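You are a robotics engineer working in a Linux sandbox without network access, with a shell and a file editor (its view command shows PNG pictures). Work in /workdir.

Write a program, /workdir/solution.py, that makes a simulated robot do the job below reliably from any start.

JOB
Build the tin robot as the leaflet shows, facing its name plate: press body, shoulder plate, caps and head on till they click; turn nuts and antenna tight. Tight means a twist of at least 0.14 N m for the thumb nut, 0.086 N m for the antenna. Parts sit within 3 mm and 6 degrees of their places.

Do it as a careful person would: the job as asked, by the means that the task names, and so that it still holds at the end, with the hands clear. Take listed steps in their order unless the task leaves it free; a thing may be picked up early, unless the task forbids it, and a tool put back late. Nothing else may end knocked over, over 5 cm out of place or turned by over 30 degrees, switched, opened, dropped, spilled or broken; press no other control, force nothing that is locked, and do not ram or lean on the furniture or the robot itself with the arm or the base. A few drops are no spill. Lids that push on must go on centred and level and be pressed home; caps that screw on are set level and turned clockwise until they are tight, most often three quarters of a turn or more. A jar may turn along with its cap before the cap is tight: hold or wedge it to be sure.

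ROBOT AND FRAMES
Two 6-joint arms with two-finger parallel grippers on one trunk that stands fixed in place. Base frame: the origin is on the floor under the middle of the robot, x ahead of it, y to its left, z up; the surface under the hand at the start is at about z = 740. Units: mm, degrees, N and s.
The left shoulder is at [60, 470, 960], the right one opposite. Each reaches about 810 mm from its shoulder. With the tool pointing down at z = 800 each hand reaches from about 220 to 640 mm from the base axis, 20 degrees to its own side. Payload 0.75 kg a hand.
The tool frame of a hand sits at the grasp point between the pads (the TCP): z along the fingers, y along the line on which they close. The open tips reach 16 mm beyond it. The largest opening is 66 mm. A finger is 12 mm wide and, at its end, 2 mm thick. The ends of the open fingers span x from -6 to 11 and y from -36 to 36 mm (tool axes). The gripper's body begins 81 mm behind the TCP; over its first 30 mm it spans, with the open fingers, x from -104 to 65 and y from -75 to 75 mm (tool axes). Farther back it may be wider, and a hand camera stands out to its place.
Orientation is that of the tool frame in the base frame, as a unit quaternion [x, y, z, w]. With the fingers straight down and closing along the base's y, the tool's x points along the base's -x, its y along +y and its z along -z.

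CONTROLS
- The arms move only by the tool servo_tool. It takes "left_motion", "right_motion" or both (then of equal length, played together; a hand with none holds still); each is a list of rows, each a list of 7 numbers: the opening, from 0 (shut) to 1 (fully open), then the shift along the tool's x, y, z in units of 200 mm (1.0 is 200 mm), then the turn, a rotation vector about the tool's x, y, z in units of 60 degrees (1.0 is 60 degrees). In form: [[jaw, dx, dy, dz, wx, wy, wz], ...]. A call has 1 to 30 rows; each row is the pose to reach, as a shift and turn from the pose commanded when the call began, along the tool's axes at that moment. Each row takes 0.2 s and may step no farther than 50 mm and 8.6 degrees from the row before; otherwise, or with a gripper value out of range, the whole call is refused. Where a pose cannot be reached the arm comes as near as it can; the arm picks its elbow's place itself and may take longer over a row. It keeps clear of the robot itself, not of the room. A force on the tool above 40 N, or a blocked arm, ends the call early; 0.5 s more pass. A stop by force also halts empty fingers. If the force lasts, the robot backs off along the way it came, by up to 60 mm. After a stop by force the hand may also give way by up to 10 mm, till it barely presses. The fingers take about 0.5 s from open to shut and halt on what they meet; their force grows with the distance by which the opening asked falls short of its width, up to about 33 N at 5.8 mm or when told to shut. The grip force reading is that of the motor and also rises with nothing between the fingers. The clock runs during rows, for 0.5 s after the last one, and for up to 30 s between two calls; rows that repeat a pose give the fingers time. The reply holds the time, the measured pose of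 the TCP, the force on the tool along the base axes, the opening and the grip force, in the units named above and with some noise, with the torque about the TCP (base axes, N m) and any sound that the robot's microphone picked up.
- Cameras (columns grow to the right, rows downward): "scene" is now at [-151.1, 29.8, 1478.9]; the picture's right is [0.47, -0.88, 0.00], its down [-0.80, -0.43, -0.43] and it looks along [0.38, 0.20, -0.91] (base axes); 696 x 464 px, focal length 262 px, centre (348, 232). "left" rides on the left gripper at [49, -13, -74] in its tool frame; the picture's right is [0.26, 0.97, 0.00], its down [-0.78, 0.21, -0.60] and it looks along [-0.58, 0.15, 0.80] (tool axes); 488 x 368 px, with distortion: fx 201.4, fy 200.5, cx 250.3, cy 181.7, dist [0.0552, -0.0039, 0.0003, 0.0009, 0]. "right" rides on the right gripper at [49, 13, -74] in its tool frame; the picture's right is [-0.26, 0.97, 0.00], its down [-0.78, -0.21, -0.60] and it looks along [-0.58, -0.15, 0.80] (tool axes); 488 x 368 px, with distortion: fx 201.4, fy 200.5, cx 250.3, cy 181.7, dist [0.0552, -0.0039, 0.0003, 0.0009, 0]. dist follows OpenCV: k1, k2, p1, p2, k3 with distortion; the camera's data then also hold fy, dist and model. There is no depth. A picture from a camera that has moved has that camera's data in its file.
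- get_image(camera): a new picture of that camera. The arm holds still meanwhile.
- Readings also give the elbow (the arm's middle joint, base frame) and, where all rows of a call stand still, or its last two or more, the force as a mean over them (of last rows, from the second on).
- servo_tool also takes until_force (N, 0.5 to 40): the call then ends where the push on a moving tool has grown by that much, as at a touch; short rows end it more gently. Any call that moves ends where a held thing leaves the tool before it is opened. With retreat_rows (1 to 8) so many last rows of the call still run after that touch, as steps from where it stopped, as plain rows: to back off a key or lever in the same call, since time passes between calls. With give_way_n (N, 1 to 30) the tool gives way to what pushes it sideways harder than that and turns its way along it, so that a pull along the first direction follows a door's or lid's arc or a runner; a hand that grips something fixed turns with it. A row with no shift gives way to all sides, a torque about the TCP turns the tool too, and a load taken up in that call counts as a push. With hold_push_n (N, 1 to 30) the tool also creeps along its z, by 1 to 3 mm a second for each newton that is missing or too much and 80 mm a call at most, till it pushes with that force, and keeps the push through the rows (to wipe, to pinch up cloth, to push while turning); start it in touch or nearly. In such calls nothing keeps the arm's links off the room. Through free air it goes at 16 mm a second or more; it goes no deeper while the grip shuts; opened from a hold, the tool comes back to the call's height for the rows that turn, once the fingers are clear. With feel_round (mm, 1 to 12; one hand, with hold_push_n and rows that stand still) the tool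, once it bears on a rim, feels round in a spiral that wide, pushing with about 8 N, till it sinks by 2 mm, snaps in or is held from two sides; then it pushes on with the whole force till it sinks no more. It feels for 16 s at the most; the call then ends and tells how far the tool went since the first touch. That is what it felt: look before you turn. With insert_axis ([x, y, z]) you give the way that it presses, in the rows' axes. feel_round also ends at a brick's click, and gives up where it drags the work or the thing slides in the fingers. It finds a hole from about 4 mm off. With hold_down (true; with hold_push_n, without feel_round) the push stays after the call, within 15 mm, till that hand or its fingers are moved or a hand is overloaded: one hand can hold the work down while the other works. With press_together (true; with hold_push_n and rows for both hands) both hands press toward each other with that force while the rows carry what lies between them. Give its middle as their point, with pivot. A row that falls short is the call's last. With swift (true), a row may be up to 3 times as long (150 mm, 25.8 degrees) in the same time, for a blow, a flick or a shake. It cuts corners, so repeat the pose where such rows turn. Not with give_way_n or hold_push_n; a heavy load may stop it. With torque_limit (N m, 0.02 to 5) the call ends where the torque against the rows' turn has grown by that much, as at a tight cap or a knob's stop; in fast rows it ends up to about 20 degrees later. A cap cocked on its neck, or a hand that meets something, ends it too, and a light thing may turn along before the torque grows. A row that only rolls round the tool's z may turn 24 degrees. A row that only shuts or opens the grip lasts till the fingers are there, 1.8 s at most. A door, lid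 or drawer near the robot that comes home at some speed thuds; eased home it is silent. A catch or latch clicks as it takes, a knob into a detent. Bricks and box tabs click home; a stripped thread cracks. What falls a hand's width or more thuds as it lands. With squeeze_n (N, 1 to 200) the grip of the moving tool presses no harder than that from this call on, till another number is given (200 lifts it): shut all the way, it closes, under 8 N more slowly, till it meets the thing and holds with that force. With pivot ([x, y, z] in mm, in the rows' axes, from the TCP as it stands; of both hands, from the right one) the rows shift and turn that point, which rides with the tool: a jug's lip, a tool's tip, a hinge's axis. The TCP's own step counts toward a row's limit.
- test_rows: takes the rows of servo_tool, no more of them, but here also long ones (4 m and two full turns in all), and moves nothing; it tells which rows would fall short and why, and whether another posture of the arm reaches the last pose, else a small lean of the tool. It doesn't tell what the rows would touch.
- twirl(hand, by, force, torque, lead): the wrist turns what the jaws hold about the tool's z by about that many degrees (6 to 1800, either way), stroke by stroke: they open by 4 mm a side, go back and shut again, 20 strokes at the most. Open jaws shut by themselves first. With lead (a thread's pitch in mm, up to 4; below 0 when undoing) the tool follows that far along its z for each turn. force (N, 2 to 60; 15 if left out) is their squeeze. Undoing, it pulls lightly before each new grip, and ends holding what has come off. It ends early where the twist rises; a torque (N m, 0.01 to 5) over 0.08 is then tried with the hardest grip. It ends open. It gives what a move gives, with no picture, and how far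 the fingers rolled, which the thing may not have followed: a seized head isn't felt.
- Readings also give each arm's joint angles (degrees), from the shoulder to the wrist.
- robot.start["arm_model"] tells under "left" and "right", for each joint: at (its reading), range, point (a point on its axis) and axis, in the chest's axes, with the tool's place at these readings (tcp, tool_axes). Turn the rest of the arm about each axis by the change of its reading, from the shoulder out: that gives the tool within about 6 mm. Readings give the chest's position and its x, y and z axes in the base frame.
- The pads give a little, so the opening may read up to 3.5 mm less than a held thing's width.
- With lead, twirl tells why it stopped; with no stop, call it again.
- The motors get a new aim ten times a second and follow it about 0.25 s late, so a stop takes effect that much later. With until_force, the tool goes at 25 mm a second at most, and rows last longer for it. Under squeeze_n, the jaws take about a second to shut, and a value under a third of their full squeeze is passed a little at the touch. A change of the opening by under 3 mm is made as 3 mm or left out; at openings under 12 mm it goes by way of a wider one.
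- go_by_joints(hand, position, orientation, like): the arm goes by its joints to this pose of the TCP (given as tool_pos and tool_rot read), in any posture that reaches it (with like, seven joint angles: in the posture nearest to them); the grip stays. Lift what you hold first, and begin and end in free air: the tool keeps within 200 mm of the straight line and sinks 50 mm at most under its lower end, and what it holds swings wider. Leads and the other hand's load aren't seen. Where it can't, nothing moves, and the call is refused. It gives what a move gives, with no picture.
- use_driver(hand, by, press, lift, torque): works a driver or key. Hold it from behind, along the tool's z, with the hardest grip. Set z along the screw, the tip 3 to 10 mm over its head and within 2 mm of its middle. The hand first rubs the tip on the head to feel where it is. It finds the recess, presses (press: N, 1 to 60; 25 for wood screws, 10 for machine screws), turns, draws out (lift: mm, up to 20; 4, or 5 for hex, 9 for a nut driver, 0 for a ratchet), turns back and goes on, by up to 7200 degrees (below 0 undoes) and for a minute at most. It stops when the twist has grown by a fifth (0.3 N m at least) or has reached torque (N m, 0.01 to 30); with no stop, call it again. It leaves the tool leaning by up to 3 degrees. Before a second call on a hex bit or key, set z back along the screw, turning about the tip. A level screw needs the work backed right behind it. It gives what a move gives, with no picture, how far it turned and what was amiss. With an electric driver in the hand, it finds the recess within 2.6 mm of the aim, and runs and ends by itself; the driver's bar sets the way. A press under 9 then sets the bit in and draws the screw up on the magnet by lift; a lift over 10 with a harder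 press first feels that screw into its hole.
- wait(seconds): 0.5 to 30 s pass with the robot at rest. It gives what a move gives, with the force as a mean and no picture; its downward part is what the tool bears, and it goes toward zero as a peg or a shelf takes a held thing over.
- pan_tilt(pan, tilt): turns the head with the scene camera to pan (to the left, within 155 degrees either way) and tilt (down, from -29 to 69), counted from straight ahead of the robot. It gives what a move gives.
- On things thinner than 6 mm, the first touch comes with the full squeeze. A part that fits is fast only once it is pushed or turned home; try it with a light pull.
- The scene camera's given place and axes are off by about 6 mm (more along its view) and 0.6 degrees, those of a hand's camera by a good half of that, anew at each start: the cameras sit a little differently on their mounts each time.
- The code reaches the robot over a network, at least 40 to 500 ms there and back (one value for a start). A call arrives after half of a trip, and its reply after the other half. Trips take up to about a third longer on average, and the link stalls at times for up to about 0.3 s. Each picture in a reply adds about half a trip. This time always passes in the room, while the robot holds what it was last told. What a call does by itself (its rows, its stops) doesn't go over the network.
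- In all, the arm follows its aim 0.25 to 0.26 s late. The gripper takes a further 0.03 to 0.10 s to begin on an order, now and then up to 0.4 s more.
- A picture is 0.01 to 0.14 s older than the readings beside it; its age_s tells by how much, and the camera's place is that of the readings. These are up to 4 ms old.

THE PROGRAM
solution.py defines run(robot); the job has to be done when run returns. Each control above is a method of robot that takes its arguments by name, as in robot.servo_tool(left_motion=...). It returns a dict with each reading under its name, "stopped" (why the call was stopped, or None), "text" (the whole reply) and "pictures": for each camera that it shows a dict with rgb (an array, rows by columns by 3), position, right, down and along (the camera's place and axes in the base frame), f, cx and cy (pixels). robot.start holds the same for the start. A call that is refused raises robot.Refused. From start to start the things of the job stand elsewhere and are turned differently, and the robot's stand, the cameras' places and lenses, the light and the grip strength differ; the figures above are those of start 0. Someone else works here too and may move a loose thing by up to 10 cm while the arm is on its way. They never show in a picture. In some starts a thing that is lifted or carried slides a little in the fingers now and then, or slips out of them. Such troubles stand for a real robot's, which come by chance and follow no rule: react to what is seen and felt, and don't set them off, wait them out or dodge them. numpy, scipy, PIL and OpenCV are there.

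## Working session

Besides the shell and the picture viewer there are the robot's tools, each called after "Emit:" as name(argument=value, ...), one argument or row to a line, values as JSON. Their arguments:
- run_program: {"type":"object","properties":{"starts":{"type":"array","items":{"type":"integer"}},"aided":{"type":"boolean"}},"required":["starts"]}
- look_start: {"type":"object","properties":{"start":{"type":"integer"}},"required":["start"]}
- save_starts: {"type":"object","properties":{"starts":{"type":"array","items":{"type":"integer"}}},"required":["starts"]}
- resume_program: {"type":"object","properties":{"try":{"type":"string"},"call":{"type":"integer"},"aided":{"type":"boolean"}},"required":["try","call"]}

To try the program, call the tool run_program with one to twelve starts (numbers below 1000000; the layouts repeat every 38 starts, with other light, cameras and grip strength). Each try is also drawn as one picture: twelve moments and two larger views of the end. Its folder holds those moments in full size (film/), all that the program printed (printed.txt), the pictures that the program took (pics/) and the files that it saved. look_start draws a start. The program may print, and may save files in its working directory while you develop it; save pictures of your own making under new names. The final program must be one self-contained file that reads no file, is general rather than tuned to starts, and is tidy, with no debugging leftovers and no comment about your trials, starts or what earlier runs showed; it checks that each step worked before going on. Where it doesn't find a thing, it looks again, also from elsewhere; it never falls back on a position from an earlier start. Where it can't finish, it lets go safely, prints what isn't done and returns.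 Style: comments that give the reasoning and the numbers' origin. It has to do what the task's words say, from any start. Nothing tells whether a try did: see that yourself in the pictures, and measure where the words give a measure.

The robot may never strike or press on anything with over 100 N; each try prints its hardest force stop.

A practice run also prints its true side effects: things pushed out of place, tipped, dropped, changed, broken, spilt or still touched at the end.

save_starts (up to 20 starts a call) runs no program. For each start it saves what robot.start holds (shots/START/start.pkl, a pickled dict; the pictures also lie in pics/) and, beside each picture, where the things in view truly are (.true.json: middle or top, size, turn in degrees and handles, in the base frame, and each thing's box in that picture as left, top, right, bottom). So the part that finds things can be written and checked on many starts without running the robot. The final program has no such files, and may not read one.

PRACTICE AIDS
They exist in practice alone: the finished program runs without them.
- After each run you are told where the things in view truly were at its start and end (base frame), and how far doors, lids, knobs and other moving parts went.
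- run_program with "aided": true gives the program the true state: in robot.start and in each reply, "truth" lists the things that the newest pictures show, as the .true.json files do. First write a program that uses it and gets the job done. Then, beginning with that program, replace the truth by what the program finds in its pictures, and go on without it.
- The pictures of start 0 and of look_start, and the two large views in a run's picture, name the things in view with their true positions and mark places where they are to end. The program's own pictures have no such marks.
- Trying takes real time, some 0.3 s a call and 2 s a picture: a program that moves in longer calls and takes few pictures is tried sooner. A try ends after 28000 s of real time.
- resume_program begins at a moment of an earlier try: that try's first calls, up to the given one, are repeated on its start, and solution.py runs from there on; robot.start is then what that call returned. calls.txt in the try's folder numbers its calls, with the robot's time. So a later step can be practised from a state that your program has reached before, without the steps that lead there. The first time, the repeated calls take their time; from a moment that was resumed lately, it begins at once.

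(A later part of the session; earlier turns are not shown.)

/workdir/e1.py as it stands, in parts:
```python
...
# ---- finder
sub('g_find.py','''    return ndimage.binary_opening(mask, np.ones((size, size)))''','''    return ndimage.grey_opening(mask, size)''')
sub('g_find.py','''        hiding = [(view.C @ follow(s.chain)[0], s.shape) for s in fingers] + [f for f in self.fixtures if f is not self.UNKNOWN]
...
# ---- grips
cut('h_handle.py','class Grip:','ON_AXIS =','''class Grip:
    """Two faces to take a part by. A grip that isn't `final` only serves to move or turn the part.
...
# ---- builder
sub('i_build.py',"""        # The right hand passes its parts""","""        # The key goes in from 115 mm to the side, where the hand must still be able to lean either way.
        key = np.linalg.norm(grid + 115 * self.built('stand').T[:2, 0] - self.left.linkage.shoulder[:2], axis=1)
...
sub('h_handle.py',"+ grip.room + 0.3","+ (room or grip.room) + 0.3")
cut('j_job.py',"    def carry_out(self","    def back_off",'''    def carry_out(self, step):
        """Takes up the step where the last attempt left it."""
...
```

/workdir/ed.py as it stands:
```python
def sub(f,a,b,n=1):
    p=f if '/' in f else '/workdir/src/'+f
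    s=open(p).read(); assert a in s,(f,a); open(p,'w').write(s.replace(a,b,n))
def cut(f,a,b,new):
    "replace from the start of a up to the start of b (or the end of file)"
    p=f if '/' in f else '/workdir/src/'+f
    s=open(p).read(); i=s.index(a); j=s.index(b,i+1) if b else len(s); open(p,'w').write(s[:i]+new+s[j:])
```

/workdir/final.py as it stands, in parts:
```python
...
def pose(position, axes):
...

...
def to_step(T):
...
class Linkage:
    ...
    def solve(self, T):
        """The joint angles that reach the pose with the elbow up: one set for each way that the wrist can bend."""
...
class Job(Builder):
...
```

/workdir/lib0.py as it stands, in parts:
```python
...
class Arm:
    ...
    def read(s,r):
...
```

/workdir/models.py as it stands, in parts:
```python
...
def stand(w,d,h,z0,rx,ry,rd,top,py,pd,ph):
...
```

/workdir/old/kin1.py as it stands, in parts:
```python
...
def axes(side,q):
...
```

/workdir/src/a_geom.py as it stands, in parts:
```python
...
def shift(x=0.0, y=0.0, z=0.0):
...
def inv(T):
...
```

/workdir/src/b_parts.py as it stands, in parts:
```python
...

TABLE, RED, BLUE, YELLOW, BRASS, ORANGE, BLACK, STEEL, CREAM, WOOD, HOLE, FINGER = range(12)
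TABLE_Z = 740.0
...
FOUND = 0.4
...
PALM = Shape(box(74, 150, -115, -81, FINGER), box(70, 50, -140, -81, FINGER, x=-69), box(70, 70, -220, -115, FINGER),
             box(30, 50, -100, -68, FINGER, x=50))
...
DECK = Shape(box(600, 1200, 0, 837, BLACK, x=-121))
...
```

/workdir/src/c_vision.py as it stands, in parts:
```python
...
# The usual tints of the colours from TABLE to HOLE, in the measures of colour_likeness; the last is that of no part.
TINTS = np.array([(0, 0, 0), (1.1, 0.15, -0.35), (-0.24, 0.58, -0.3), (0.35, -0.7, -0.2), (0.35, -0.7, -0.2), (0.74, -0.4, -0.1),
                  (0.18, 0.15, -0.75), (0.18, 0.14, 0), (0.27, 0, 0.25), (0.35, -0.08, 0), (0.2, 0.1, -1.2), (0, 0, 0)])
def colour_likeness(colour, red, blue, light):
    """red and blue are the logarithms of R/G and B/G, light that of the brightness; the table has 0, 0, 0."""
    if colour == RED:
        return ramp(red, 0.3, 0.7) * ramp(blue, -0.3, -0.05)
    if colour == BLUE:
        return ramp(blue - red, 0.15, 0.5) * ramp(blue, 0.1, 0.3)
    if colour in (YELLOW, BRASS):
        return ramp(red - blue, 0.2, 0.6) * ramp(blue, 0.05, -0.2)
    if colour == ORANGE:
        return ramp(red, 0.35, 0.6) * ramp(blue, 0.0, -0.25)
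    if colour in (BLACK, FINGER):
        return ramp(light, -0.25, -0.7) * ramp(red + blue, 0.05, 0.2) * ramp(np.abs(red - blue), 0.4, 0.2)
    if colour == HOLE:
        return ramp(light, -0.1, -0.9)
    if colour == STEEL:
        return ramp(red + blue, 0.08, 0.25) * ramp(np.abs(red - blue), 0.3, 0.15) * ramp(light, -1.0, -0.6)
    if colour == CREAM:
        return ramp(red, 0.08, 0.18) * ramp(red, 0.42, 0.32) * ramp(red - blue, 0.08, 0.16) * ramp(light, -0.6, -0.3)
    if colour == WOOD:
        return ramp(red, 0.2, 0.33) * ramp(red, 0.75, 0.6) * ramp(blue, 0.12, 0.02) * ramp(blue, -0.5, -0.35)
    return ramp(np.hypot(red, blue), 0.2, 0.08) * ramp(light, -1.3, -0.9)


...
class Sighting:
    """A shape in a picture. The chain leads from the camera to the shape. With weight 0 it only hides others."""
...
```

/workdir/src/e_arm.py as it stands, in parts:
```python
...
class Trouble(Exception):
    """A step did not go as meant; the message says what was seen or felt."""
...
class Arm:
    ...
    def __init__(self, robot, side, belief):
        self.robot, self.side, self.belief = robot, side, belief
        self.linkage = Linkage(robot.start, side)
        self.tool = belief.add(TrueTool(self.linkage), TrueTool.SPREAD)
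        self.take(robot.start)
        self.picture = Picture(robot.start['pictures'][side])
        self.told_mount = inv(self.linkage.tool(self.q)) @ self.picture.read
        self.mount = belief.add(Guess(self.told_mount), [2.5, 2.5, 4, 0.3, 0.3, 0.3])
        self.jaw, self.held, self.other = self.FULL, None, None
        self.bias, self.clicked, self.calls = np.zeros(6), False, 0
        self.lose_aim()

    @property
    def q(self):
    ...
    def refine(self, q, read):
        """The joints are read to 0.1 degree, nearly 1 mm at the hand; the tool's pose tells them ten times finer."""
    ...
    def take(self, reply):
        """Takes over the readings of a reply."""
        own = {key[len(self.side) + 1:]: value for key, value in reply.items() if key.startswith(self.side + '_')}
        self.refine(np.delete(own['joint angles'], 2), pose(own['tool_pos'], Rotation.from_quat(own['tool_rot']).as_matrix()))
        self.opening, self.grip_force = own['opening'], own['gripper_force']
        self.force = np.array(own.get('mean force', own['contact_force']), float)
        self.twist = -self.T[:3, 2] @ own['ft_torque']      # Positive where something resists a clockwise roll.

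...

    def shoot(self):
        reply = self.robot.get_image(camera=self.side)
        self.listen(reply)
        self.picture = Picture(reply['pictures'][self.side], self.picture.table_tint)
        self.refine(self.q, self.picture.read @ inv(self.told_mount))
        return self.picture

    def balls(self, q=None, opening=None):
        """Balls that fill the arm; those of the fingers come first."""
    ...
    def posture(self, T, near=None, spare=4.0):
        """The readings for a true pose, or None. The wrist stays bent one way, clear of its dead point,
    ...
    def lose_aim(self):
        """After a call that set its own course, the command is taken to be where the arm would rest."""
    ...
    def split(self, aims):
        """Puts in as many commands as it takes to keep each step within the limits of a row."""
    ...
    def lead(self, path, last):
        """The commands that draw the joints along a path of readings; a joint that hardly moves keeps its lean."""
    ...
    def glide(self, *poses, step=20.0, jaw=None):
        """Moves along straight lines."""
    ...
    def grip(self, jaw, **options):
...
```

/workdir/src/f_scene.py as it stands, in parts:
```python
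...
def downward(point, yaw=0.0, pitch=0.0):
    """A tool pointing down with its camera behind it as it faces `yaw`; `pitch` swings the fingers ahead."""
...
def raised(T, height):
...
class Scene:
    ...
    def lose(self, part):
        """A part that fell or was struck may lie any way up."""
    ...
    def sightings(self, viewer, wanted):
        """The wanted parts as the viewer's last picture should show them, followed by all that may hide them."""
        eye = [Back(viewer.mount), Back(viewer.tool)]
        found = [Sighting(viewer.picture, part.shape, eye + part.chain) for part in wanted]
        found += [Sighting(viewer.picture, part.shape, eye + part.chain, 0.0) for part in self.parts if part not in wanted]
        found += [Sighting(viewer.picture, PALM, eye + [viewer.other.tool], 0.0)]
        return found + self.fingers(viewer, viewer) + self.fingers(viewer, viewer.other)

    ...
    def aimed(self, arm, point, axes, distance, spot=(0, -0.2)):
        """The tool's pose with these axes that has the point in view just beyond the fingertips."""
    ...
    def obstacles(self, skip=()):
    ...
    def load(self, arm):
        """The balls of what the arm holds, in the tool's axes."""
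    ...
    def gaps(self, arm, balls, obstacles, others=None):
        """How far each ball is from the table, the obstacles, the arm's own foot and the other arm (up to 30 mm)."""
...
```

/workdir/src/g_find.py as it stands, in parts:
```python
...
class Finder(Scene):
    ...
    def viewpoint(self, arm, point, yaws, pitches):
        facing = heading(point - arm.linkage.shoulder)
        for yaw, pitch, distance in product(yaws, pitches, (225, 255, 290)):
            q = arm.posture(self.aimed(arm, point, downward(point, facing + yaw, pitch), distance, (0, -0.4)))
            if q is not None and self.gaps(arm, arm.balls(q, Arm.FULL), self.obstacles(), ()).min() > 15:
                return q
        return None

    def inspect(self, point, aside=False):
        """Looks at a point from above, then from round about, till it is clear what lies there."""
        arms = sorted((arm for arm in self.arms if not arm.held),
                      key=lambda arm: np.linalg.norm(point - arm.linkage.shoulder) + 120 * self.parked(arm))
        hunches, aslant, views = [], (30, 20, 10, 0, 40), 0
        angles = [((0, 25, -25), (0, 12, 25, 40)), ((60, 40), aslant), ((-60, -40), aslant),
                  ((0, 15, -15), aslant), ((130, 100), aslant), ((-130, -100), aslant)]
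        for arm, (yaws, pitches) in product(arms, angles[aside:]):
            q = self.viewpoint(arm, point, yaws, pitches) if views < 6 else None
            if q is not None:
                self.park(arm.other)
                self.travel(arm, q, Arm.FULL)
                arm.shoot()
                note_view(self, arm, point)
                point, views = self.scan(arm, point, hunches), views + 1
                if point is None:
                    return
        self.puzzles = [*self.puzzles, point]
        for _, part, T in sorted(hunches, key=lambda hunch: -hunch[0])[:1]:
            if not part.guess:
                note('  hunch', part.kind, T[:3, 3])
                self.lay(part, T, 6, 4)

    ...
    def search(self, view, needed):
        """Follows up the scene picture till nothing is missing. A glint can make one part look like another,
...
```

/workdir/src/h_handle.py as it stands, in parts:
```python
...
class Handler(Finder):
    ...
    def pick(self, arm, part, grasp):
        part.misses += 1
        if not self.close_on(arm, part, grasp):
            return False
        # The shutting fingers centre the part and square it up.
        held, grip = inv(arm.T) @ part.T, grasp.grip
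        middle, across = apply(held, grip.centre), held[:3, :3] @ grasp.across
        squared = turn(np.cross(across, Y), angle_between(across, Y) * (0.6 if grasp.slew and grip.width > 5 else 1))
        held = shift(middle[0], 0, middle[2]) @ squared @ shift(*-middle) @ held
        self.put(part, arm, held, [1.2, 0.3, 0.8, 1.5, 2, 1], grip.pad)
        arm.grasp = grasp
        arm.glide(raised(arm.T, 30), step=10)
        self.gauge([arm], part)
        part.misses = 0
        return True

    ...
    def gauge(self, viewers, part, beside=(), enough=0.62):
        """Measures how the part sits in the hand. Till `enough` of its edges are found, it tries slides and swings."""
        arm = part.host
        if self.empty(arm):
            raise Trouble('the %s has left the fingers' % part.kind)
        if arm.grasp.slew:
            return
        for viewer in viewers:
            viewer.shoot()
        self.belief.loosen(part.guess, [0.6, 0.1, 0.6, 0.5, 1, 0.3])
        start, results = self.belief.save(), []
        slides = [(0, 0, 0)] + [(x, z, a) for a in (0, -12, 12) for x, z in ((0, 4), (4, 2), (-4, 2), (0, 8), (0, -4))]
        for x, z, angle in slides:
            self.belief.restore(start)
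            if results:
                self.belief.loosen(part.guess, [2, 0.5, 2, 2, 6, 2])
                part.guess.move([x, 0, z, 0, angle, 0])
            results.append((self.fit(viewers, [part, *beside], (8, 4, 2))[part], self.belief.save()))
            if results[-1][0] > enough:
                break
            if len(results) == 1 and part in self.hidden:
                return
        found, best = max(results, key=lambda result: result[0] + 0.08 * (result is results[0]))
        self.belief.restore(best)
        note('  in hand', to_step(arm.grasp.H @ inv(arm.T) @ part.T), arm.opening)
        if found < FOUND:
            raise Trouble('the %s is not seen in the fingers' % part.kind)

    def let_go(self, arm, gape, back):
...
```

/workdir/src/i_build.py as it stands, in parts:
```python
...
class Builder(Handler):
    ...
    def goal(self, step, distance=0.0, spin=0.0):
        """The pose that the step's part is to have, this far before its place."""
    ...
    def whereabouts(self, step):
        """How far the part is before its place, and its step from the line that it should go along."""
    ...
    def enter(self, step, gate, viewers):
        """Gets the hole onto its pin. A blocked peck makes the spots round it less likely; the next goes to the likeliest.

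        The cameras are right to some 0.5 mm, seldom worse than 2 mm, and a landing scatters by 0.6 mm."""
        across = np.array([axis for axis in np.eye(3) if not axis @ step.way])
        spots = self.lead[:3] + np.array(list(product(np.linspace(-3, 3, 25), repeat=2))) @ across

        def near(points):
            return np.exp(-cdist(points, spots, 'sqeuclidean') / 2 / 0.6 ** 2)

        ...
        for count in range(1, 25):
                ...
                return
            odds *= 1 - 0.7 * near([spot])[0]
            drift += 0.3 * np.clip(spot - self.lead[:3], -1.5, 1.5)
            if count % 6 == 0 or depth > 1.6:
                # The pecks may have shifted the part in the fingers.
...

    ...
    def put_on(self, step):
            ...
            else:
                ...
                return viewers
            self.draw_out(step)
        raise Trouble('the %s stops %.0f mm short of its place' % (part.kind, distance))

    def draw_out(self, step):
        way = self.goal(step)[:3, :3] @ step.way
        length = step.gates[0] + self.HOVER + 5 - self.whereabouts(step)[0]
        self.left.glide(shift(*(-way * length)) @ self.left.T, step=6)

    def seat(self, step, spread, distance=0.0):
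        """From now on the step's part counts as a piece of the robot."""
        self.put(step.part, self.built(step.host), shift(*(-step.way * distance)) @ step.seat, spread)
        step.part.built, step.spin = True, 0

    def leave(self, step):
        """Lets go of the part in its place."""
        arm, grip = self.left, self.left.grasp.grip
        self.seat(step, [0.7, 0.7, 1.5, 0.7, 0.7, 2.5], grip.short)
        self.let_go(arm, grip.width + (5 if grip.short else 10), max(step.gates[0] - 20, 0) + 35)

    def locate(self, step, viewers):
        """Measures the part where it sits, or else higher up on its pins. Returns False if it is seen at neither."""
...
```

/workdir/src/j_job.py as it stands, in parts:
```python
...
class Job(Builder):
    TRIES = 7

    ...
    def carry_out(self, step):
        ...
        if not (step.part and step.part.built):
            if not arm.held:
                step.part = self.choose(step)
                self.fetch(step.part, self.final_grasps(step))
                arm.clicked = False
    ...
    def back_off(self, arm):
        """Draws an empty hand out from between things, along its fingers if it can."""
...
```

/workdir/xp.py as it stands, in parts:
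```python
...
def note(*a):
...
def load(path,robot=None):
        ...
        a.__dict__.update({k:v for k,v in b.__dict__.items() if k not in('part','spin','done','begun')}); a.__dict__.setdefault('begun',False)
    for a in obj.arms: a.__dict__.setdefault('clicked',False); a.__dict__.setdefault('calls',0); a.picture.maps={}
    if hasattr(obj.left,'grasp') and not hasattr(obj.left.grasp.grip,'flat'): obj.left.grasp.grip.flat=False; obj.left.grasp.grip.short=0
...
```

```bash
cd /workdir && cat > t12.py <<'E'
from rp import *
import re,sys
def cam(f):
    d=json.load(open(f[:-4]+'.json')); return pose(d['position'],Rotation.from_matrix(np.c_[d['right'],d['down'],d['along']]).as_matrix())
for run in sys.argv[1:]:
  run=run[5:]
  sc=load(sorted(glob.glob('runs/%s/ck_*.pkl'%run))[0][5:])
  files=sorted((f for f in glob.glob('runs/%s/pics/*.png'%run) if not f.split('/')[-1].startswith('000_')),key=lambda f:int(f.split('/')[-1].split('_')[0]))
  for side in ('left','right'):
    M=getattr(sc,side).told_mount
    t=open('runs/%s/log.txt'%run).read().split('\n#'); last=None; out=[]; k=-1
    for b in t:
        n=int(b.lstrip('#').split()[0]); g=lambda k:eval(re.search(k+r': (.*)',b)[1])
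        if 'get_image' in b:
            k+=1
            if side in b and last is not None and k<len(files): out.append((last,to_step(inv(last)@cam(files[k])@inv(M)),mover==side))
        elif 'left_tool_pos' in b: last=pose(g(side+'_tool_pos'),Rotation.from_quat(g(side+'_tool_rot')).as_matrix()); mover='left' if 'left' in b.split('\n')[0] else 'right'
    if len(out)<15: continue
    A=np.concatenate([np.c_[T[:3,:3].T,np.eye(3)] for T,d,m in out]); y=np.concatenate([d[:3] for T,d,m in out])
    x=np.linalg.solve(A.T@A+.1*np.eye(6),A.T@y); r=(y-A@x).reshape(-1,3); mv=np.array([m for T,d,m in out])
    print(run,side,len(out),M[:3,3].round(1),'b',x[:3].round(2),'c',x[3:].round(2),'rms',np.sqrt((y.reshape(-1,3)**2).mean(0)).round(2),'res',r.std(0).round(2),r[~mv].std(0).round(2) if (~mv).sum()>3 else '',np.mean([d[3:] for T,d,m in out],0).round(2))
E
python t12.py runs/064* runs/060* runs/059* 2>&1| sed 's/  */ /g'; grep -n "get_image" old/*.py e1.py 2>/dev/null | head -3; python - <<'E'
import pickle
s=pickle.load(open('/workdir/shots/4/start.pkl','rb')); print([k for k in s]); print({k:v for k,v in s['pictures']['left'].items() if k!='rgb'}); print(s['left_tool_pos'],s['left_tool_rot'])
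E
```

```text
064_start44 left 60 [ 48.6 -12.1 -74.8] b [-0.04 0.59 0.23] c [ 0.04 -0.71 0.63] rms [0.54 0.47 0.55] res [0.39 0.27 0.36] [ 0.06 -0.03 0.04]
064_start44 right 26 [ 48.4 13. -73.8] b [ 0.21 -0.03 0.6 ] c [ 0.31 -0.01 0.47] rms [0.59 0.25 0.34] res [0.56 0.2 0.34] [0.1 0.09 0.12] [ 0.05 -0.03 -0.06]
064_start55 left 241 [ 49.7 -13.3 -74.4] b [-0.67 -0.51 0.79] c [-0.97 0.57 0.74] rms [1.16 0.75 0.36] res [0.37 0.32 0.34] [0.12 0.16 0.16] [-0.01 0.05 -0.06]
064_start55 right 113 [ 48.6 12.7 -74. ] b [-0.05 0.08 0.24] c [-0.02 0.31 0.24] rms [0.42 0.5 0.33] res [0.37 0.32 0.32] [0.17 0.16 0.19] [ 0. 0.02 -0.04]
064_start68 left 90 [ 47.9 -12.2 -74.7] b [0.59 0.54 0.34] c [ 0.56 -0.67 0.55] rms [0.74 0.63 0.47] res [0.46 0.22 0.39] [0.21 0.12 0.08] [ 0.04 -0.05 -0.03]
064_start68 right 32 [ 48.6 13.1 -74.2] b [-0.08 0.18 0.4 ] c [-0.06 -0.41 0.57] rms [0.63 0.34 0.41] res [0.51 0.24 0.26] [0.12 0.16 0.13] [ 0.02 -0.02 0.02]
064_start74 left 27 [ 49.5 -13. -74.2] b [-0.32 -0.52 0.42] c [-0.94 0.23 0.43] rms [0.93 0.67 0.48] res [0.48 0.62 0.46] [-0.02 -0.01 -0.01]
060_start1003 left 354 [ 47.9 -12.4 -74.5] b [0.44 0.66 0.58] c [ 0.51 -0.49 0.62] rms [0.66 0.53 0.32] res [0.3 0.21 0.26] [ 0.03 -0.07 -0.03]
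060_start1003 right 50 [ 48.7 13. -74.1] b [-0.01 0.12 0.1 ] c [-0.33 -0.29 0.25] rms [0.57 0.29 0.3 ] res [0.39 0.18 0.26] [-0.01 -0.09 0. ]
060_start1005 left 59 [ 48.8 -12.6 -74. ] b [-0.1 0.3 0.31] c [ 0.04 -0.15 0.25] rms [0.52 0.37 0.41] res [0.44 0.34 0.4 ] [-0.02 0.05 -0.01]
060_start1005 right 29 [ 48.7 12.8 -74. ] b [ 0.29 -0.15 0.77] c [-0.09 0.37 0.93] rms [0.85 0.2 0.42] res [0.62 0.18 0.35] [ 0.05 -0.03 0.01]
060_start14 left 58 [ 48.9 -12.4 -74.2] b [-0.31 0.4 0.38] c [-0.26 -0.5 0.39] rms [0.47 0.61 0.32] res [0.4 0.3 0.33] [0.02 0.01 0.01]
060_start14 right 34 [ 48.5 12.7 -74.3] b [ 0.13 -0.12 0.48] c [-0.08 0.31 0.8 ] rms [0.56 0.32 0.49] res [0.47 0.27 0.27] [ 0.06 -0.11 -0.03]
060_start2010 left 278 [ 49. -13.1 -74.8] b [-0.41 -0.38 0.43] c [-0.37 0.28 0.93] rms [0.61 0.47 0.64] res [0.43 0.28 0.4 ] [0.18 0.14 0.11] [-0.08 0.07 0.04]
060_start2010 right 108 [ 48.4 12.8 -74. ] b [0.14 0.03 0.06] c [0.04 0.15 0.07] rms [0.72 0.35 0.53] res [0.7 0.34 0.53] [0.1 0.15 0.14] [ 0.11 -0.01 -0.13]
['stopped', 'text', 'time_s', 'left_tool_pos', 'left_tool_rot', 'left_contact_force', 'left_ft_torque', 'left_opening', 'left_gripper_force', 'left_joint angles', 'left_elbow', 'right_tool_pos', 'right_tool_rot', 'right_contact_force', 'right_ft_torque', 'right_opening', 'right_gripper_force', 'right_joint angles', 'right_elbow', 'chest position', 'chest axes', 'head pan, tilt', 'pictures', 'arm_model']
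{'position': array([ 289. ,  234.7, 1170.1]), 'right': array([-0.2542,  0.967 ,  0.0166]), 'down': array([0.7855, 0.1965, 0.5868]), 'along': array([ 0.5642,  0.1622, -0.8095]), 'f': 201.4, 'cx': 250.3, 'cy': 181.7, 'fy': 200.5, 'dist': array([ 0.0552, -0.0039,  0.0003,  0.0009,  0.    ]), 'model': 'radial', 'age_s': 0.02}
[336.4, 249.2, 1095.1] [0.001, 1.0, 0.007, -0.008]
```

```bash
cd /workdir && cp -r src src_bak7 && grep -n "BRASS" src/*.py dev.py rp.py dry.py | cut -c1-90 && cat > t.py <<'E'
from ed import *
# 2. offset between the two sources of the tool's pose
sub('e_arm.py','''        self.jaw, self.held, self.other = self.FULL, None, None
        self.bias, self.clicked, self.calls = np.zeros(6), False, 0
''','''        self.first_axes, self.offset_sums = self.read[:3, :3], np.c_[0.25 * np.eye(3), np.zeros(3)]
        self.jaw, self.held, self.other = self.FULL, None, None
        self.bias, self.clicked, self.calls, self.stops = np.zeros(6), False, 0, 0
''')
sub('e_arm.py','''        self.refine(np.delete(own['joint angles'], 2), pose(own['tool_pos'], Rotation.from_quat(own['tool_rot']).as_matrix()))
''','''        self.read = pose(own['tool_pos'], Rotation.from_quat(own['tool_rot']).as_matrix())
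        self.refine(np.delete(own['joint angles'], 2), self.read)
''')
sub('e_arm.py','''    def shoot(self):
        reply''','''    def shoot(self):
        """Takes a picture. The arm may have crept on since the last reply, which the camera's given place tells.

        That place and the tool's reading differ by a steady offset of about 1 mm along the base's axes. The mount
        hides it in the hand's first attitude; in others it shows, and is worked out by least squares."""
        reply''')
sub('e_arm.py','''        self.refine(self.q, self.picture.read @ inv(self.told_mount))
''','''        told = self.picture.read @ inv(self.told_mount)
        shown = np.eye(3) - told[:3, :3] @ self.first_axes.T
        self.offset_sums += shown.T @ np.c_[shown, (told - self.read)[:3, 3]]
        offset = np.linalg.solve(self.offset_sums[:, :3], self.offset_sums[:, 3])
        self.refine(self.q, shift(*-shown @ offset) @ told)
''')
sub('e_arm.py','''                self.lose_aim()
                raise Trouble('the %s arm was stopped''','''                self.lose_aim()
                self.stops += 1
                raise Trouble('the %s arm was stopped''')
# 3. brass is yellow
sub('b_parts.py','TABLE, RED, BLUE, YELLOW, BRASS, ORANGE, BLACK, STEEL, CREAM, WOOD, HOLE, FINGER = range(12)','TABLE, RED, BLUE, YELLOW, ORANGE, BLACK, STEEL, CREAM, WOOD, HOLE, FINGER = range(11)\nBRASS = YELLOW      # The cameras can not tell the two apart.')
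sub('c_vision.py','(0.35, -0.7, -0.2), (0.35, -0.7, -0.2), ','(0.35, -0.7, -0.2), ')
sub('c_vision.py','if colour in (YELLOW, BRASS):','if colour == YELLOW:')
# 4. gauge
sub('h_handle.py','''        if found < FOUND:
            raise Trouble('the %s is not seen in the fingers' % part.kind)
''','''        # Against a background of its own colour a part shows few edges, so one that was seen before is given more credit.
        if found < (0.75 * FOUND if beside else FOUND):
            raise Trouble('the %s is not seen in the fingers' % part.kind)
''')
sub('h_handle.py','''        arm.grasp = grasp
        arm.glide(raised(arm.T, 30), step=10)''','''        arm.grasp, arm.stops = grasp, 0
        arm.glide(raised(arm.T, 30), step=10)''')
# 5. draw_out
cut('i_build.py','    def draw_out(self, step):','    def seat(self','''    def draw_out(self, step):
        """Takes the held part back off its pins. Returns False, with the hand empty, if it is caught there.

        A pull on a caught part would lift the stand. It shows as the arm staying behind in the first 10 mm."""
        arm, start, distance = self.left, self.left.T, self.whereabouts(step)[0]
        way = self.goal(step)[:3, :3] @ step.way
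        if not (step.finish == 'screw' and distance < step.stop + 1.5 or step.finish == 'press' and arm.clicked):
            arm.glide(shift(*(-10 * way)) @ start, step=3)
            if self.whereabouts(step)[0] > distance + 4.5:
                arm.glide(shift(*(-way * max(step.gates[0] + self.HOVER + 5 - distance, 12))) @ start, step=6)
                return True
            arm.glide(start, step=3)
        note('  caught', distance)
        self.leave(step)
        return False

''')
sub('i_build.py','''            self.draw_out(step)
        raise Trouble''','''            if not self.draw_out(step):
                break
        raise Trouble''')
sub('i_build.py','''        self.seat(step, [0.7, 0.7, 1.5, 0.7, 0.7, 2.5], grip.short)
''','''        self.seat(step, [0.7, 0.7, 1.5, 0.7, 0.7, 2.5], step.stop if step.finish == 'screw' else grip.short)
''')
# 6. stops
sub('j_job.py','''            if not arm.held:
                self.back_off(arm)
''','''            elif part and arm.stops > 1:
                # A load that keeps the arm from moving has caught on something.
                self.lose(part)
            if not arm.held:
                self.back_off(arm)
''')
sub('j_job.py','TRIES = 7','TRIES = 9')
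# 7. deck
sub('f_scene.py','''        found += [Sighting(viewer.picture, PALM, eye + [viewer.other.tool], 0.0)]
''','''        found += [Sighting(viewer.picture, PALM, eye + [viewer.other.tool], 0.0), Sighting(viewer.picture, DECK, eye, 0.0)]
''')
sub('g_find.py','''            q = arm.posture(self.aimed(arm, point, downward(point, facing + yaw, pitch), distance, (0, -0.4)))
            if q is not None and self.gaps(arm, arm.balls(q, Arm.FULL), self.obstacles(), ()).min() > 15:
                return q
''','''            T = self.aimed(arm, point, downward(point, facing + yaw, pitch), distance, (0, -0.4))
            q, line_of_sight = arm.posture(T), np.linspace(point, (T @ arm.mount.value)[:3, 3], 12)[3:]
            if (q is not None and DECK.gaps(line_of_sight, np.full(9, 10.0)).min() > 0
                    and self.gaps(arm, arm.balls(q, Arm.FULL), self.obstacles(), ()).min() > 15):
                return q
''')
# 8. enter
sub('i_build.py','''            odds *= 1 - 0.7 * near([spot])[0]
            drift += 0.3 * np.clip(spot - self.lead[:3], -1.5, 1.5)
''','''            # A chamfer or a pin may have kept the part from the spot that it was sent to, so both lose some of their odds.
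            odds *= (1 - 0.6 * near([spot])[0]) * (1 - 0.3 * near([self.lead[:3]])[0])
            drift = np.clip(drift + 0.3 * np.clip(spot - self.lead[:3], -1.5, 1.5), -1.5, 1.5)
''')
sub('xp.py',"a.__dict__.setdefault('calls',0);","a.__dict__.setdefault('calls',0); a.__dict__.setdefault('stops',0);") if False else None
E
python t.py; sed -i "s/a.__dict__.setdefault('calls',0);/a.__dict__.setdefault('calls',0); a.__dict__.setdefault('stops',0);/" xp.py; cat src/a_geom.py | sed -n '/^class Shape/,$p'; cat dev.py make.py
```

```text
src/b_parts.py:9:TABLE, RED, BLUE, YELLOW, BRASS, ORANGE, BLACK, STEEL, CREAM, WOOD, HOLE,
src/b_parts.py:67:    'nut': Shape(rod(19.4, 0.4, 14, BRASS), hole(6.5, 0, 0, 14), Mark(ci
src/b_parts.py:70:                  Mark(rect(12.6, 12.6), BRASS, shift(40, 3.8, 47.5) @ R
src/b_parts.py:73:    'motor': Shape(box(35.2, 25.3, 0.2, 34, BRASS), Mark(np.array([[2, -
src/c_vision.py:79:    if colour in (YELLOW, BRASS):
rp.py:17:    col={RED:(0,0,220),BLUE:(220,80,0),YELLOW:(0,190,220),BRASS:(0,150,180),ORANG
class Shape:
    def __init__(self, *items):
        self.solids = [s for s in items if isinstance(s, Solid) and s.hides]
        self.films = [s.film for s in items if isinstance(s, Mark)]
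        self.vertices = np.concatenate([s.vertices for s in items])
        self.low, self.high = self.vertices.min(0), self.vertices.max(0)
        self.centre = (self.low + self.high) / 2
        self.radius = np.linalg.norm(self.vertices - self.centre, axis=1).max()
        self.planes = np.concatenate([s.planes for s in self.solids])
        self.first_planes = np.cumsum([0] + [len(s.planes) for s in self.solids[:-1]])
        self.solid_colours = np.array([s.colour for s in self.solids])
        self.ends, self.sides, self.weights = (np.concatenate([getattr(s, k) for s in items])
                                               for k in ('ends', 'sides', 'weights'))
        each = [len(s.ends) for s in items]
        self.middles = np.repeat([s.vertices.mean(0) for s in items], each, axis=0)
        self.colours = np.repeat([s.colour for s in items], each)
        self.printed = np.repeat([isinstance(s, Mark) for s in items], each)

    @cached_property
    def painted(self):
        """The shape with its marks as thin solids, so that rays see them."""
        return Shape(*self.solids, *self.films)

    @cached_property
    def balls(self):
        """Balls of 5 mm radius that fill the shape roughly, for when it is carried."""
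        spans = [np.linspace(a + 4, b - 4, int((b - a) / 11) + 1) if b - a > 11 else [(a + b) / 2]
                 for a, b in zip(self.low, self.high)]
        grid = np.stack(np.meshgrid(*spans), -1).reshape(-1, 3)
        grid = grid[self.gaps(grid, np.zeros(len(grid))) < 4]
        return np.c_[grid, np.full(len(grid), 5.0)]

    def gaps(self, points, radii):
        """How far each ball is from the shape at the least; 30 stands for more."""
        gaps = np.full(len(points), 30.0)
        outside = np.linalg.norm(np.maximum(np.maximum(self.low - points, points - self.high), 0), axis=1)
        near = np.flatnonzero(outside - radii < 30)
        if len(near):
            heights = points[near] @ self.planes[:, :3].T + self.planes[:, 3]
            nearest = np.maximum.reduceat(heights, self.first_planes, axis=1).min(1)
            gaps[near] = np.minimum(np.where(outside[near] > 0, np.maximum(nearest, outside[near]), nearest) - radii[near], 30)
        return gaps

    def edge_weights(self, eye):
        facing = self.sides @ np.r_[eye, 1] > 0
        return self.weights[:, 0] * (facing[:, 0] != facing[:, 1]) + self.weights[:, 1] * facing.all(1)

    def cast(self, eye, rays, margin=0.0):
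        """For unit rays from the eye: the distance to the first solid (inf if none) and its colour."""
        depth, colour = np.full(len(rays), np.inf), np.zeros(len(rays), int)
        to_centre = self.centre - eye
        near = np.flatnonzero(to_centre @ to_centre - (rays @ to_centre) ** 2 < (self.radius + abs(margin)) ** 2)
        if len(near):
            rate = rays[near] @ self.planes[:, :3].T
            rate[np.abs(rate) < 1e-9] = 1e-9
            t = (margin - self.planes @ np.r_[eye, 1]) / rate
            enter = np.maximum.reduceat(np.where(rate < 0, t, 0), self.first_planes, axis=1)
            leave = np.minimum.reduceat(np.where(rate > 0, t, np.inf), self.first_planes, axis=1)
            enter[enter >= leave] = np.inf
            depth[near], colour[near] = enter.min(1), self.solid_colours[enter.argmin(1)]
        return depth, colour
import glob as _g, pickle, sys, os, time, json
for _f in sorted(_g.glob('/workdir/src/*.py')): exec(compile(open(_f).read(),_f,'exec'))
from mont import mont
np.set_printoptions(linewidth=200,suppress=True,precision=2)
def overlay(sightings,scale=3,crop=True,pad=12,size=None,flip=True):
    pic=sightings[0].picture
    im=cv2.resize(np.clip(pic.rgb[:,:,::-1],0,255).astype(np.uint8),None,fx=scale,fy=scale,interpolation=cv2.INTER_CUBIC)
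    act=lay_out(sightings,2.0); pts=[]
    for s in act:
        s.find_edges(3); s.pull(.9)
        for uv,sh in zip(s.uv,s.shares):
            p=(uv+.5)*scale-.5; pts.append(p)
            cv2.circle(im,(int(p[0]*16),int(p[1]*16)),12,(0,255,0) if sh>.4 else (255,0,255),-1,cv2.LINE_AA,4)
    if crop and pts:
        pts=np.array(pts); lo=pts.min(0); hi=pts.max(0); c=(lo+hi)/2; h=int(max(hi-lo)/2+pad*scale)
        im=cv2.getRectSubPix(im,(2*h,2*h),(round(c[0])-.5,round(c[1])-.5))
    if size: im=cv2.resize(im,(size,int(size*im.shape[0]/im.shape[1])),interpolation=cv2.INTER_AREA if im.shape[1]>size else cv2.INTER_CUBIC)
    return cv2.rotate(im,cv2.ROTATE_180) if flip else im
NAME={'robot stand':'stand','robot foot':'foot','robot leg':'leg','hip plate':'hip','spring motor':'motor','chest panel':'panel','winding key':'key','robot arm':'arm','neck ring':'ring','crown disc':'crown','thumb nut':'nut','robot body':'body','shoulder plate':'shoulder','robot head':'head','shoulder cap':'cap','antenna':'antenna'}
def truth_pose(t):
    n=NAME[t['name']]; T=shift(*t['centre'])@turn(Z,t['yaw'])@turn(X,t['tilt'])@shift(*-SHAPES[n].centre)
    if n not in('panel','key') and t['foot_top_z'][0]<742:
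        T[2,3]+=740-(apply(T,SHAPES[n].vertices)[:,2].min() if t['tilt']>45 else T[2,3])
    return n,T
import glob,re,ast,sys
text=''.join(open(f).read() for f in sorted(glob.glob('/workdir/src/*.py')))
text=''.join(l for l in text.splitlines(True) if not re.match(r'\s*note(_\w+)?\(',l))
ast.parse(text); assert 'note' not in re.sub(r'#.*','',text), [l for l in text.splitlines() if 'note' in l]
open(sys.argv[1] if len(sys.argv)>1 else '/workdir/final.py','w').write(text); print(len(text.splitlines()),'lines')
```

```bash
cd /workdir && cat > t.py <<'E'
from ed import *
sub('g_find.py','angles = [((0, 25, -25), (0, 12, 25, 40)),','angles = [((0, 25, -25), (0, 12, 25, 40, -15, -30)),')
E
python t.py; cat > t13.py <<'E'
from rp import *
import pickle
G.quiet=False; os.chdir('/tmp'); open('out.txt','w')
class R: start=pickle.load(open('/workdir/shots/18/start.pkl','rb'))
t=time.time(); sc=Job(R); print(time.time()-t); print(open('out.txt').read())
R.get_image=lambda camera:{'text':'','pictures':R.start['pictures']}
sc.left.shoot(); print(sc.left.offset_sums); print(len(sc.sightings(sc.left,[])))
E
python t13.py; python make.py
```

```text
3.9076104164123535
0 camera left [ 4.77 -1.48  5.43 -0.05  0.31  0.07] [0.85 0.85 0.8  0.58 0.57 0.49 0.3  0.28 0.23]
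0 camera right [-2.61 -0.91 11.01  0.12 -0.33  0.05] [0.86 0.85 0.63 0.52 0.51 0.48 0.42 0.3  0.26]

[[ 0.25  0.   -0.   -0.  ]
 [ 0.    0.25  0.   -0.  ]
 [-0.    0.    0.25 -0.  ]]
6
2951 lines
```

Emit:
run_program(
  starts=[44,74,68,83],
  aided=true,
)

```text
start 44: the program ran to its end; ended at 1840 s after 1085 calls; force stops 0; side effects: none; picture: runs/065_start44/film.png
truly, at the start (base frame, mm): robot stand middle [497.0, 39.0, 790.0], turned -14.0 degrees; robot foot middle [288.0, 76.0, 748.0], turned -140.0 degrees; robot leg middle [481.0, -138.0, 763.0], turned 105.0 degrees; robot foot middle [400.0, 242.0, 748.0], turned -11.0 degrees; robot leg middle [545.0, 145.0, 763.0], turned 8.0 degrees; hip plate middle [317.0, 176.0, 745.0], turned -2.0 degrees; spring motor middle [354.0, 379.0, 757.0], turned 75.0 degrees; chest panel middle [506.0, 322.0, 761.0], turned -91.0 degrees; winding key middle [505.0, 248.0, 763.0], turned -91.0 degrees; robot arm middle [445.0, -400.0, 748.0], turned 38.0 degrees; robot arm middle [306.0, -426.0, 748.0], turned 85.0 degrees; neck ring middle [280.0, -259.0, 745.0], turned -38.0 degrees; crown disc middle [334.0, -250.0, 745.0], turned -85.0 degrees; thumb nut middle [359.0, 317.0, 747.0], turned 159.0 degrees; thumb nut middle [285.0, -80.0, 747.0], turned -19.0 degrees; robot body middle [686.0, 312.0, 768.0], turned 159.0 degrees
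truly, at the end (base frame, mm): robot stand middle [343.0, 206.0, 790.0], turned -26.0 degrees; robot foot middle [360.0, 191.0, 764.0], turned -27.0 degrees; robot foot middle [321.0, 211.0, 764.0], turned -27.0 degrees; robot leg middle [326.0, 221.0, 795.0], turned -5.0 degrees; chest panel middle [336.0, 192.0, 869.0], turned -27.0 degrees; robot arm middle [376.0, 158.0, 909.0], turned -27.0 degrees; robot arm middle [285.0, 204.0, 909.0], turned -26.0 degrees; crown disc middle [345.0, 211.0, 954.0], turned -69.0 degrees; robot body middle [346.0, 211.0, 859.0], turned -27.0 degrees; shoulder plate middle [346.0, 211.0, 907.0], turned -27.0 degrees; shoulder cap middle [300.0, 234.0, 925.0], turned -40.0 degrees; shoulder cap middle [391.0, 188.0, 925.0], turned 88.0 degrees; robot head middle [345.0, 211.0, 940.0], turned -26.0 degrees; antenna middle [344.0, 211.0, 982.0], turned -77.0 degrees; slotted parts holder middle [503.0, 282.0, 753.0], turned -91.0 degrees
Trouble: the body is not where it was.
The robot is built.

start 74: the program ran to its end; ended at 2105 s after 1139 calls; force stops 3, the hardest at 48 N; side effects: none; picture: runs/065_start74/film.png
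truly, at the start (base frame, mm): robot stand middle [462.0, 215.0, 790.0], turned 62.0 degrees; robot foot middle [280.0, 366.0, 748.0], turned 151.0 degrees; robot leg middle [340.0, 14.0, 763.0], turned -98.0 degrees; robot foot middle [740.0, 418.0, 748.0], turned 8.0 degrees; robot leg middle [372.0, 332.0, 763.0], turned 70.0 degrees; hip plate middle [319.0, 168.0, 745.0], turned -175.0 degrees; spring motor middle [424.0, 470.0, 757.0], turned -19.0 degrees; chest panel middle [578.0, 338.0, 761.0], turned -82.0 degrees; winding key middle [589.0, 264.0, 763.0], turned -82.0 degrees; robot arm middle [385.0, -109.0, 748.0], turned 44.0 degrees; robot arm middle [336.0, -250.0, 748.0], turned -62.0 degrees; neck ring middle [340.0, 81.0, 745.0], turned 61.0 degrees; crown disc middle [532.0, -55.0, 745.0], turned -139.0 degrees; thumb nut middle [566.0, 422.0, 747.0], turned -145.0 degrees; thumb nut middle [594.0, 173.0, 747.0], turned 66.0 degrees; robot body middle [512.0, 592.0, 768.0], turned 89.0 degrees
truly, at the end (base frame, mm): robot stand middle [404.0, 225.0, 790.0], turned 40.0 degrees; robot foot middle [391.0, 207.0, 764.0], turned 40.0 degrees; robot leg middle [384.0, 216.0, 795.0], turned -4.0 degrees; hip plate middle [401.0, 230.0, 823.0], turned -140.0 degrees; winding key middle [428.0, 256.0, 869.0], turned 39.0 degrees; robot arm middle [383.0, 171.0, 909.0], turned 40.0 degrees; robot arm middle [462.0, 237.0, 909.0], turned 40.0 degrees; neck ring middle [401.0, 229.0, 906.0], turned 60.0 degrees; crown disc middle [401.0, 229.0, 955.0], turned -161.0 degrees; robot body middle [401.0, 230.0, 859.0], turned 40.0 degrees; shoulder plate middle [401.0, 230.0, 907.0], turned -140.0 degrees; shoulder cap middle [362.0, 197.0, 925.0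], turned 8.0 degrees; shoulder cap middle [440.0, 262.0, 925.0], turned -21.0 degrees; robot head middle [401.0, 230.0, 940.0], turned 42.0 degrees; antenna middle [401.0, 230.0, 983.0], turned 12.0 degrees; slotted parts holder middle [583.0, 298.0, 753.0], turned -82.0 degrees
Trouble: the left arm was stopped: stopped in row 8 (left hand): the force on the tool passed its limit at 48 N (the readings are from after the stop); the commanded pose is now the measured one.
Trouble: the left arm was stopped: stopped in row 9 (left hand): the force on the tool passed its limit at 45 N (the readings are from after the stop); the commanded pose is now the measured one.
Trouble: the left arm was stopped: stopped in row 8 (left hand): the force on the tool passed its limit at 47 N (the readings are from after the stop); the commanded pose is now the measured one.
Trouble: no hand can get at the body.
Trouble: the fingers shut to 0.0 mm on the body.
Trouble: the body is not where it was.
Trouble: the key does not go in.
Trouble: a straight move is out of reach of the left arm.
The robot is built.

start 68: the program ran to its end; ended at 2324 s after 1274 calls; force stops 0; side effects: tin arm1 on the floor; picture: runs/065_start68/film.png
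truly, at the start (base frame, mm): robot stand middle [553.0, 38.0, 790.0], turned 93.0 degrees; robot foot middle [399.0, 38.0, 748.0], turned 12.0 degrees; robot leg middle [512.0, 208.0, 763.0], turned -83.0 degrees; robot foot middle [321.0, 42.0, 748.0], turned 121.0 degrees; robot leg middle [367.0, 392.0, 763.0], turned 10.0 degrees; hip plate middle [587.0, 526.0, 745.0], turned -74.0 degrees; spring motor middle [572.0, 419.0, 757.0], turned -93.0 degrees; chest panel middle [595.0, 259.0, 761.0], turned -87.0 degrees; winding key middle [599.0, 186.0, 763.0], turned -87.0 degrees; robot arm middle [591.0, -259.0, 748.0], turned 1.0 degrees; robot arm middle [620.0, -416.0, 748.0], turned 12.0 degrees; neck ring middle [475.0, -123.0, 745.0], turned -140.0 degrees; crown disc middle [534.0, -124.0, 745.0], turned 20.0 degrees; thumb nut middle [542.0, 258.0, 747.0], turned -118.0 degrees; thumb nut middle [348.0, 244.0, 747.0], turned 13.0 degrees; robot body middle [471.0, 319.0, 768.0], turned 88.0 degrees
truly, at the end (base frame, mm): robot stand middle [358.0, 225.0, 790.0], turned 122.0 degrees; robot foot middle [375.0, 209.0, 764.0], turned 122.0 degrees; robot leg middle [341.0, 241.0, 795.0], turned -141.0 degrees; robot foot middle [351.0, 246.0, 764.0], turned 121.0 degrees; robot leg middle [364.0, 203.0, 795.0], turned -79.0 degrees; hip plate middle [353.0, 222.0, 823.0], turned -59.0 degrees; winding key middle [331.0, 252.0, 869.0], turned 121.0 degrees; robot arm middle [408.0, 196.0, 909.0], turned 122.0 degrees; neck ring middle [475.0, -123.0, 745.0], turned -140.0 degrees; crown disc middle [534.0, -124.0, 745.0], turned 20.0 degrees; robot body middle [353.0, 222.0, 859.0], turned 121.0 degrees; shoulder plate middle [353.0, 222.0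, 907.0], turned 122.0 degrees; shoulder cap middle [483.0, -336.0, 747.0], turned 52.0 degrees; shoulder cap middle [640.0, -304.0, 747.0], turned 92.0 degrees; robot head middle [322.0, -242.0, 761.0], turned -105.0 degrees; antenna middle [350.0, -45.0, 747.0], turned 105.0 degrees
Trouble: the fingers shut to 0.0 mm on the body.
Trouble: the body is not where it was.
Trouble: the left arm was stopped: stopped in row 4 (left hand): the held thing left the tool; the commanded pose is now the measured one.
Trouble: the arm was not found.
Trouble: the arm was not found.
Trouble: the arm was not found.
Trouble: the arm was not found.
Trouble: the arm was not found.
Trouble: the arm was not found.
Trouble: the arm was not found.
Trouble: the arm was not found.
Giving up, as it failed 9 times over. Not done: arm, cap, cap, ring, head, crown, antenna.

start 83: the program ran to its end; ended at 1879 s after 1091 calls; force stops 0; side effects: none; picture: runs/065_start83/film.png
truly, at the start (base frame, mm): robot stand middle [494.0, 29.0, 790.0], turned -95.0 degrees; robot foot middle [645.0, 115.0, 748.0], turned -168.0 degrees; robot leg middle [591.0, 556.0, 763.0], turned 84.0 degrees; robot foot middle [475.0, 275.0, 748.0], turned 143.0 degrees; robot leg middle [306.0, 232.0, 763.0], turned -13.0 degrees; hip plate middle [377.0, 465.0, 745.0], turned 167.0 degrees; spring motor middle [415.0, 152.0, 757.0], turned 80.0 degrees; chest panel middle [646.0, 368.0, 761.0], turned -97.0 degrees; winding key middle [638.0, 295.0, 763.0], turned -97.0 degrees; robot arm middle [618.0, -103.0, 748.0], turned 89.0 degrees; robot arm middle [539.0, -407.0, 748.0], turned 145.0 degrees; neck ring middle [332.0, 22.0, 745.0], turned 103.0 degrees; crown disc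 middle [499.0, -124.0, 745.0], turned -106.0 degrees; thumb nut middle [625.0, 37.0, 747.0], turned 141.0 degrees; thumb nut middle [502.0, 147.0, 747.0], turned 96.0 degrees; robot body middle [510.0, 410.0, 768.0], turned 3.0 degrees
truly, at the end (base frame, mm): robot stand middle [362.0, 217.0, 790.0], turned -43.0 degrees; robot foot middle [374.0, 198.0, 764.0], turned -43.0 degrees; robot leg middle [382.0, 206.0, 795.0], turned -19.0 degrees; robot foot middle [342.0, 228.0, 764.0], turned -43.0 degrees; robot leg middle [350.0, 236.0, 795.0], turned -64.0 degrees; hip plate middle [366.0, 221.0, 823.0], turned 137.0 degrees; chest panel middle [351.0, 206.0, 870.0], turned -43.0 degrees; robot arm middle [306.0, 232.0, 909.0], turned -43.0 degrees; robot arm middle [380.0, 162.0, 909.0], turned -43.0 degrees; crown disc middle [366.0, 221.0, 955.0], turned -123.0 degrees; robot body middle [366.0, 221.0, 859.0], turned -43.0 degrees; shoulder plate middle [366.0, 221.0, 907.0], turned 137.0 degrees; shoulder cap middle [329.0, 256.0, 925.0], turned -22.0 degrees; shoulder cap middle [403.0, 186.0, 925.0], turned -11.0 degrees; robot head middle [366.0, 221.0, 940.0], turned -42.0 degrees; antenna middle [365.0, 221.0, 983.0], turned -44.0 degrees
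Trouble: the body does not go in.
Trouble: the left arm was stopped: stopped in row 3 (left hand): the held thing left the tool; the commanded pose is now the measured one.
The robot is built.
```

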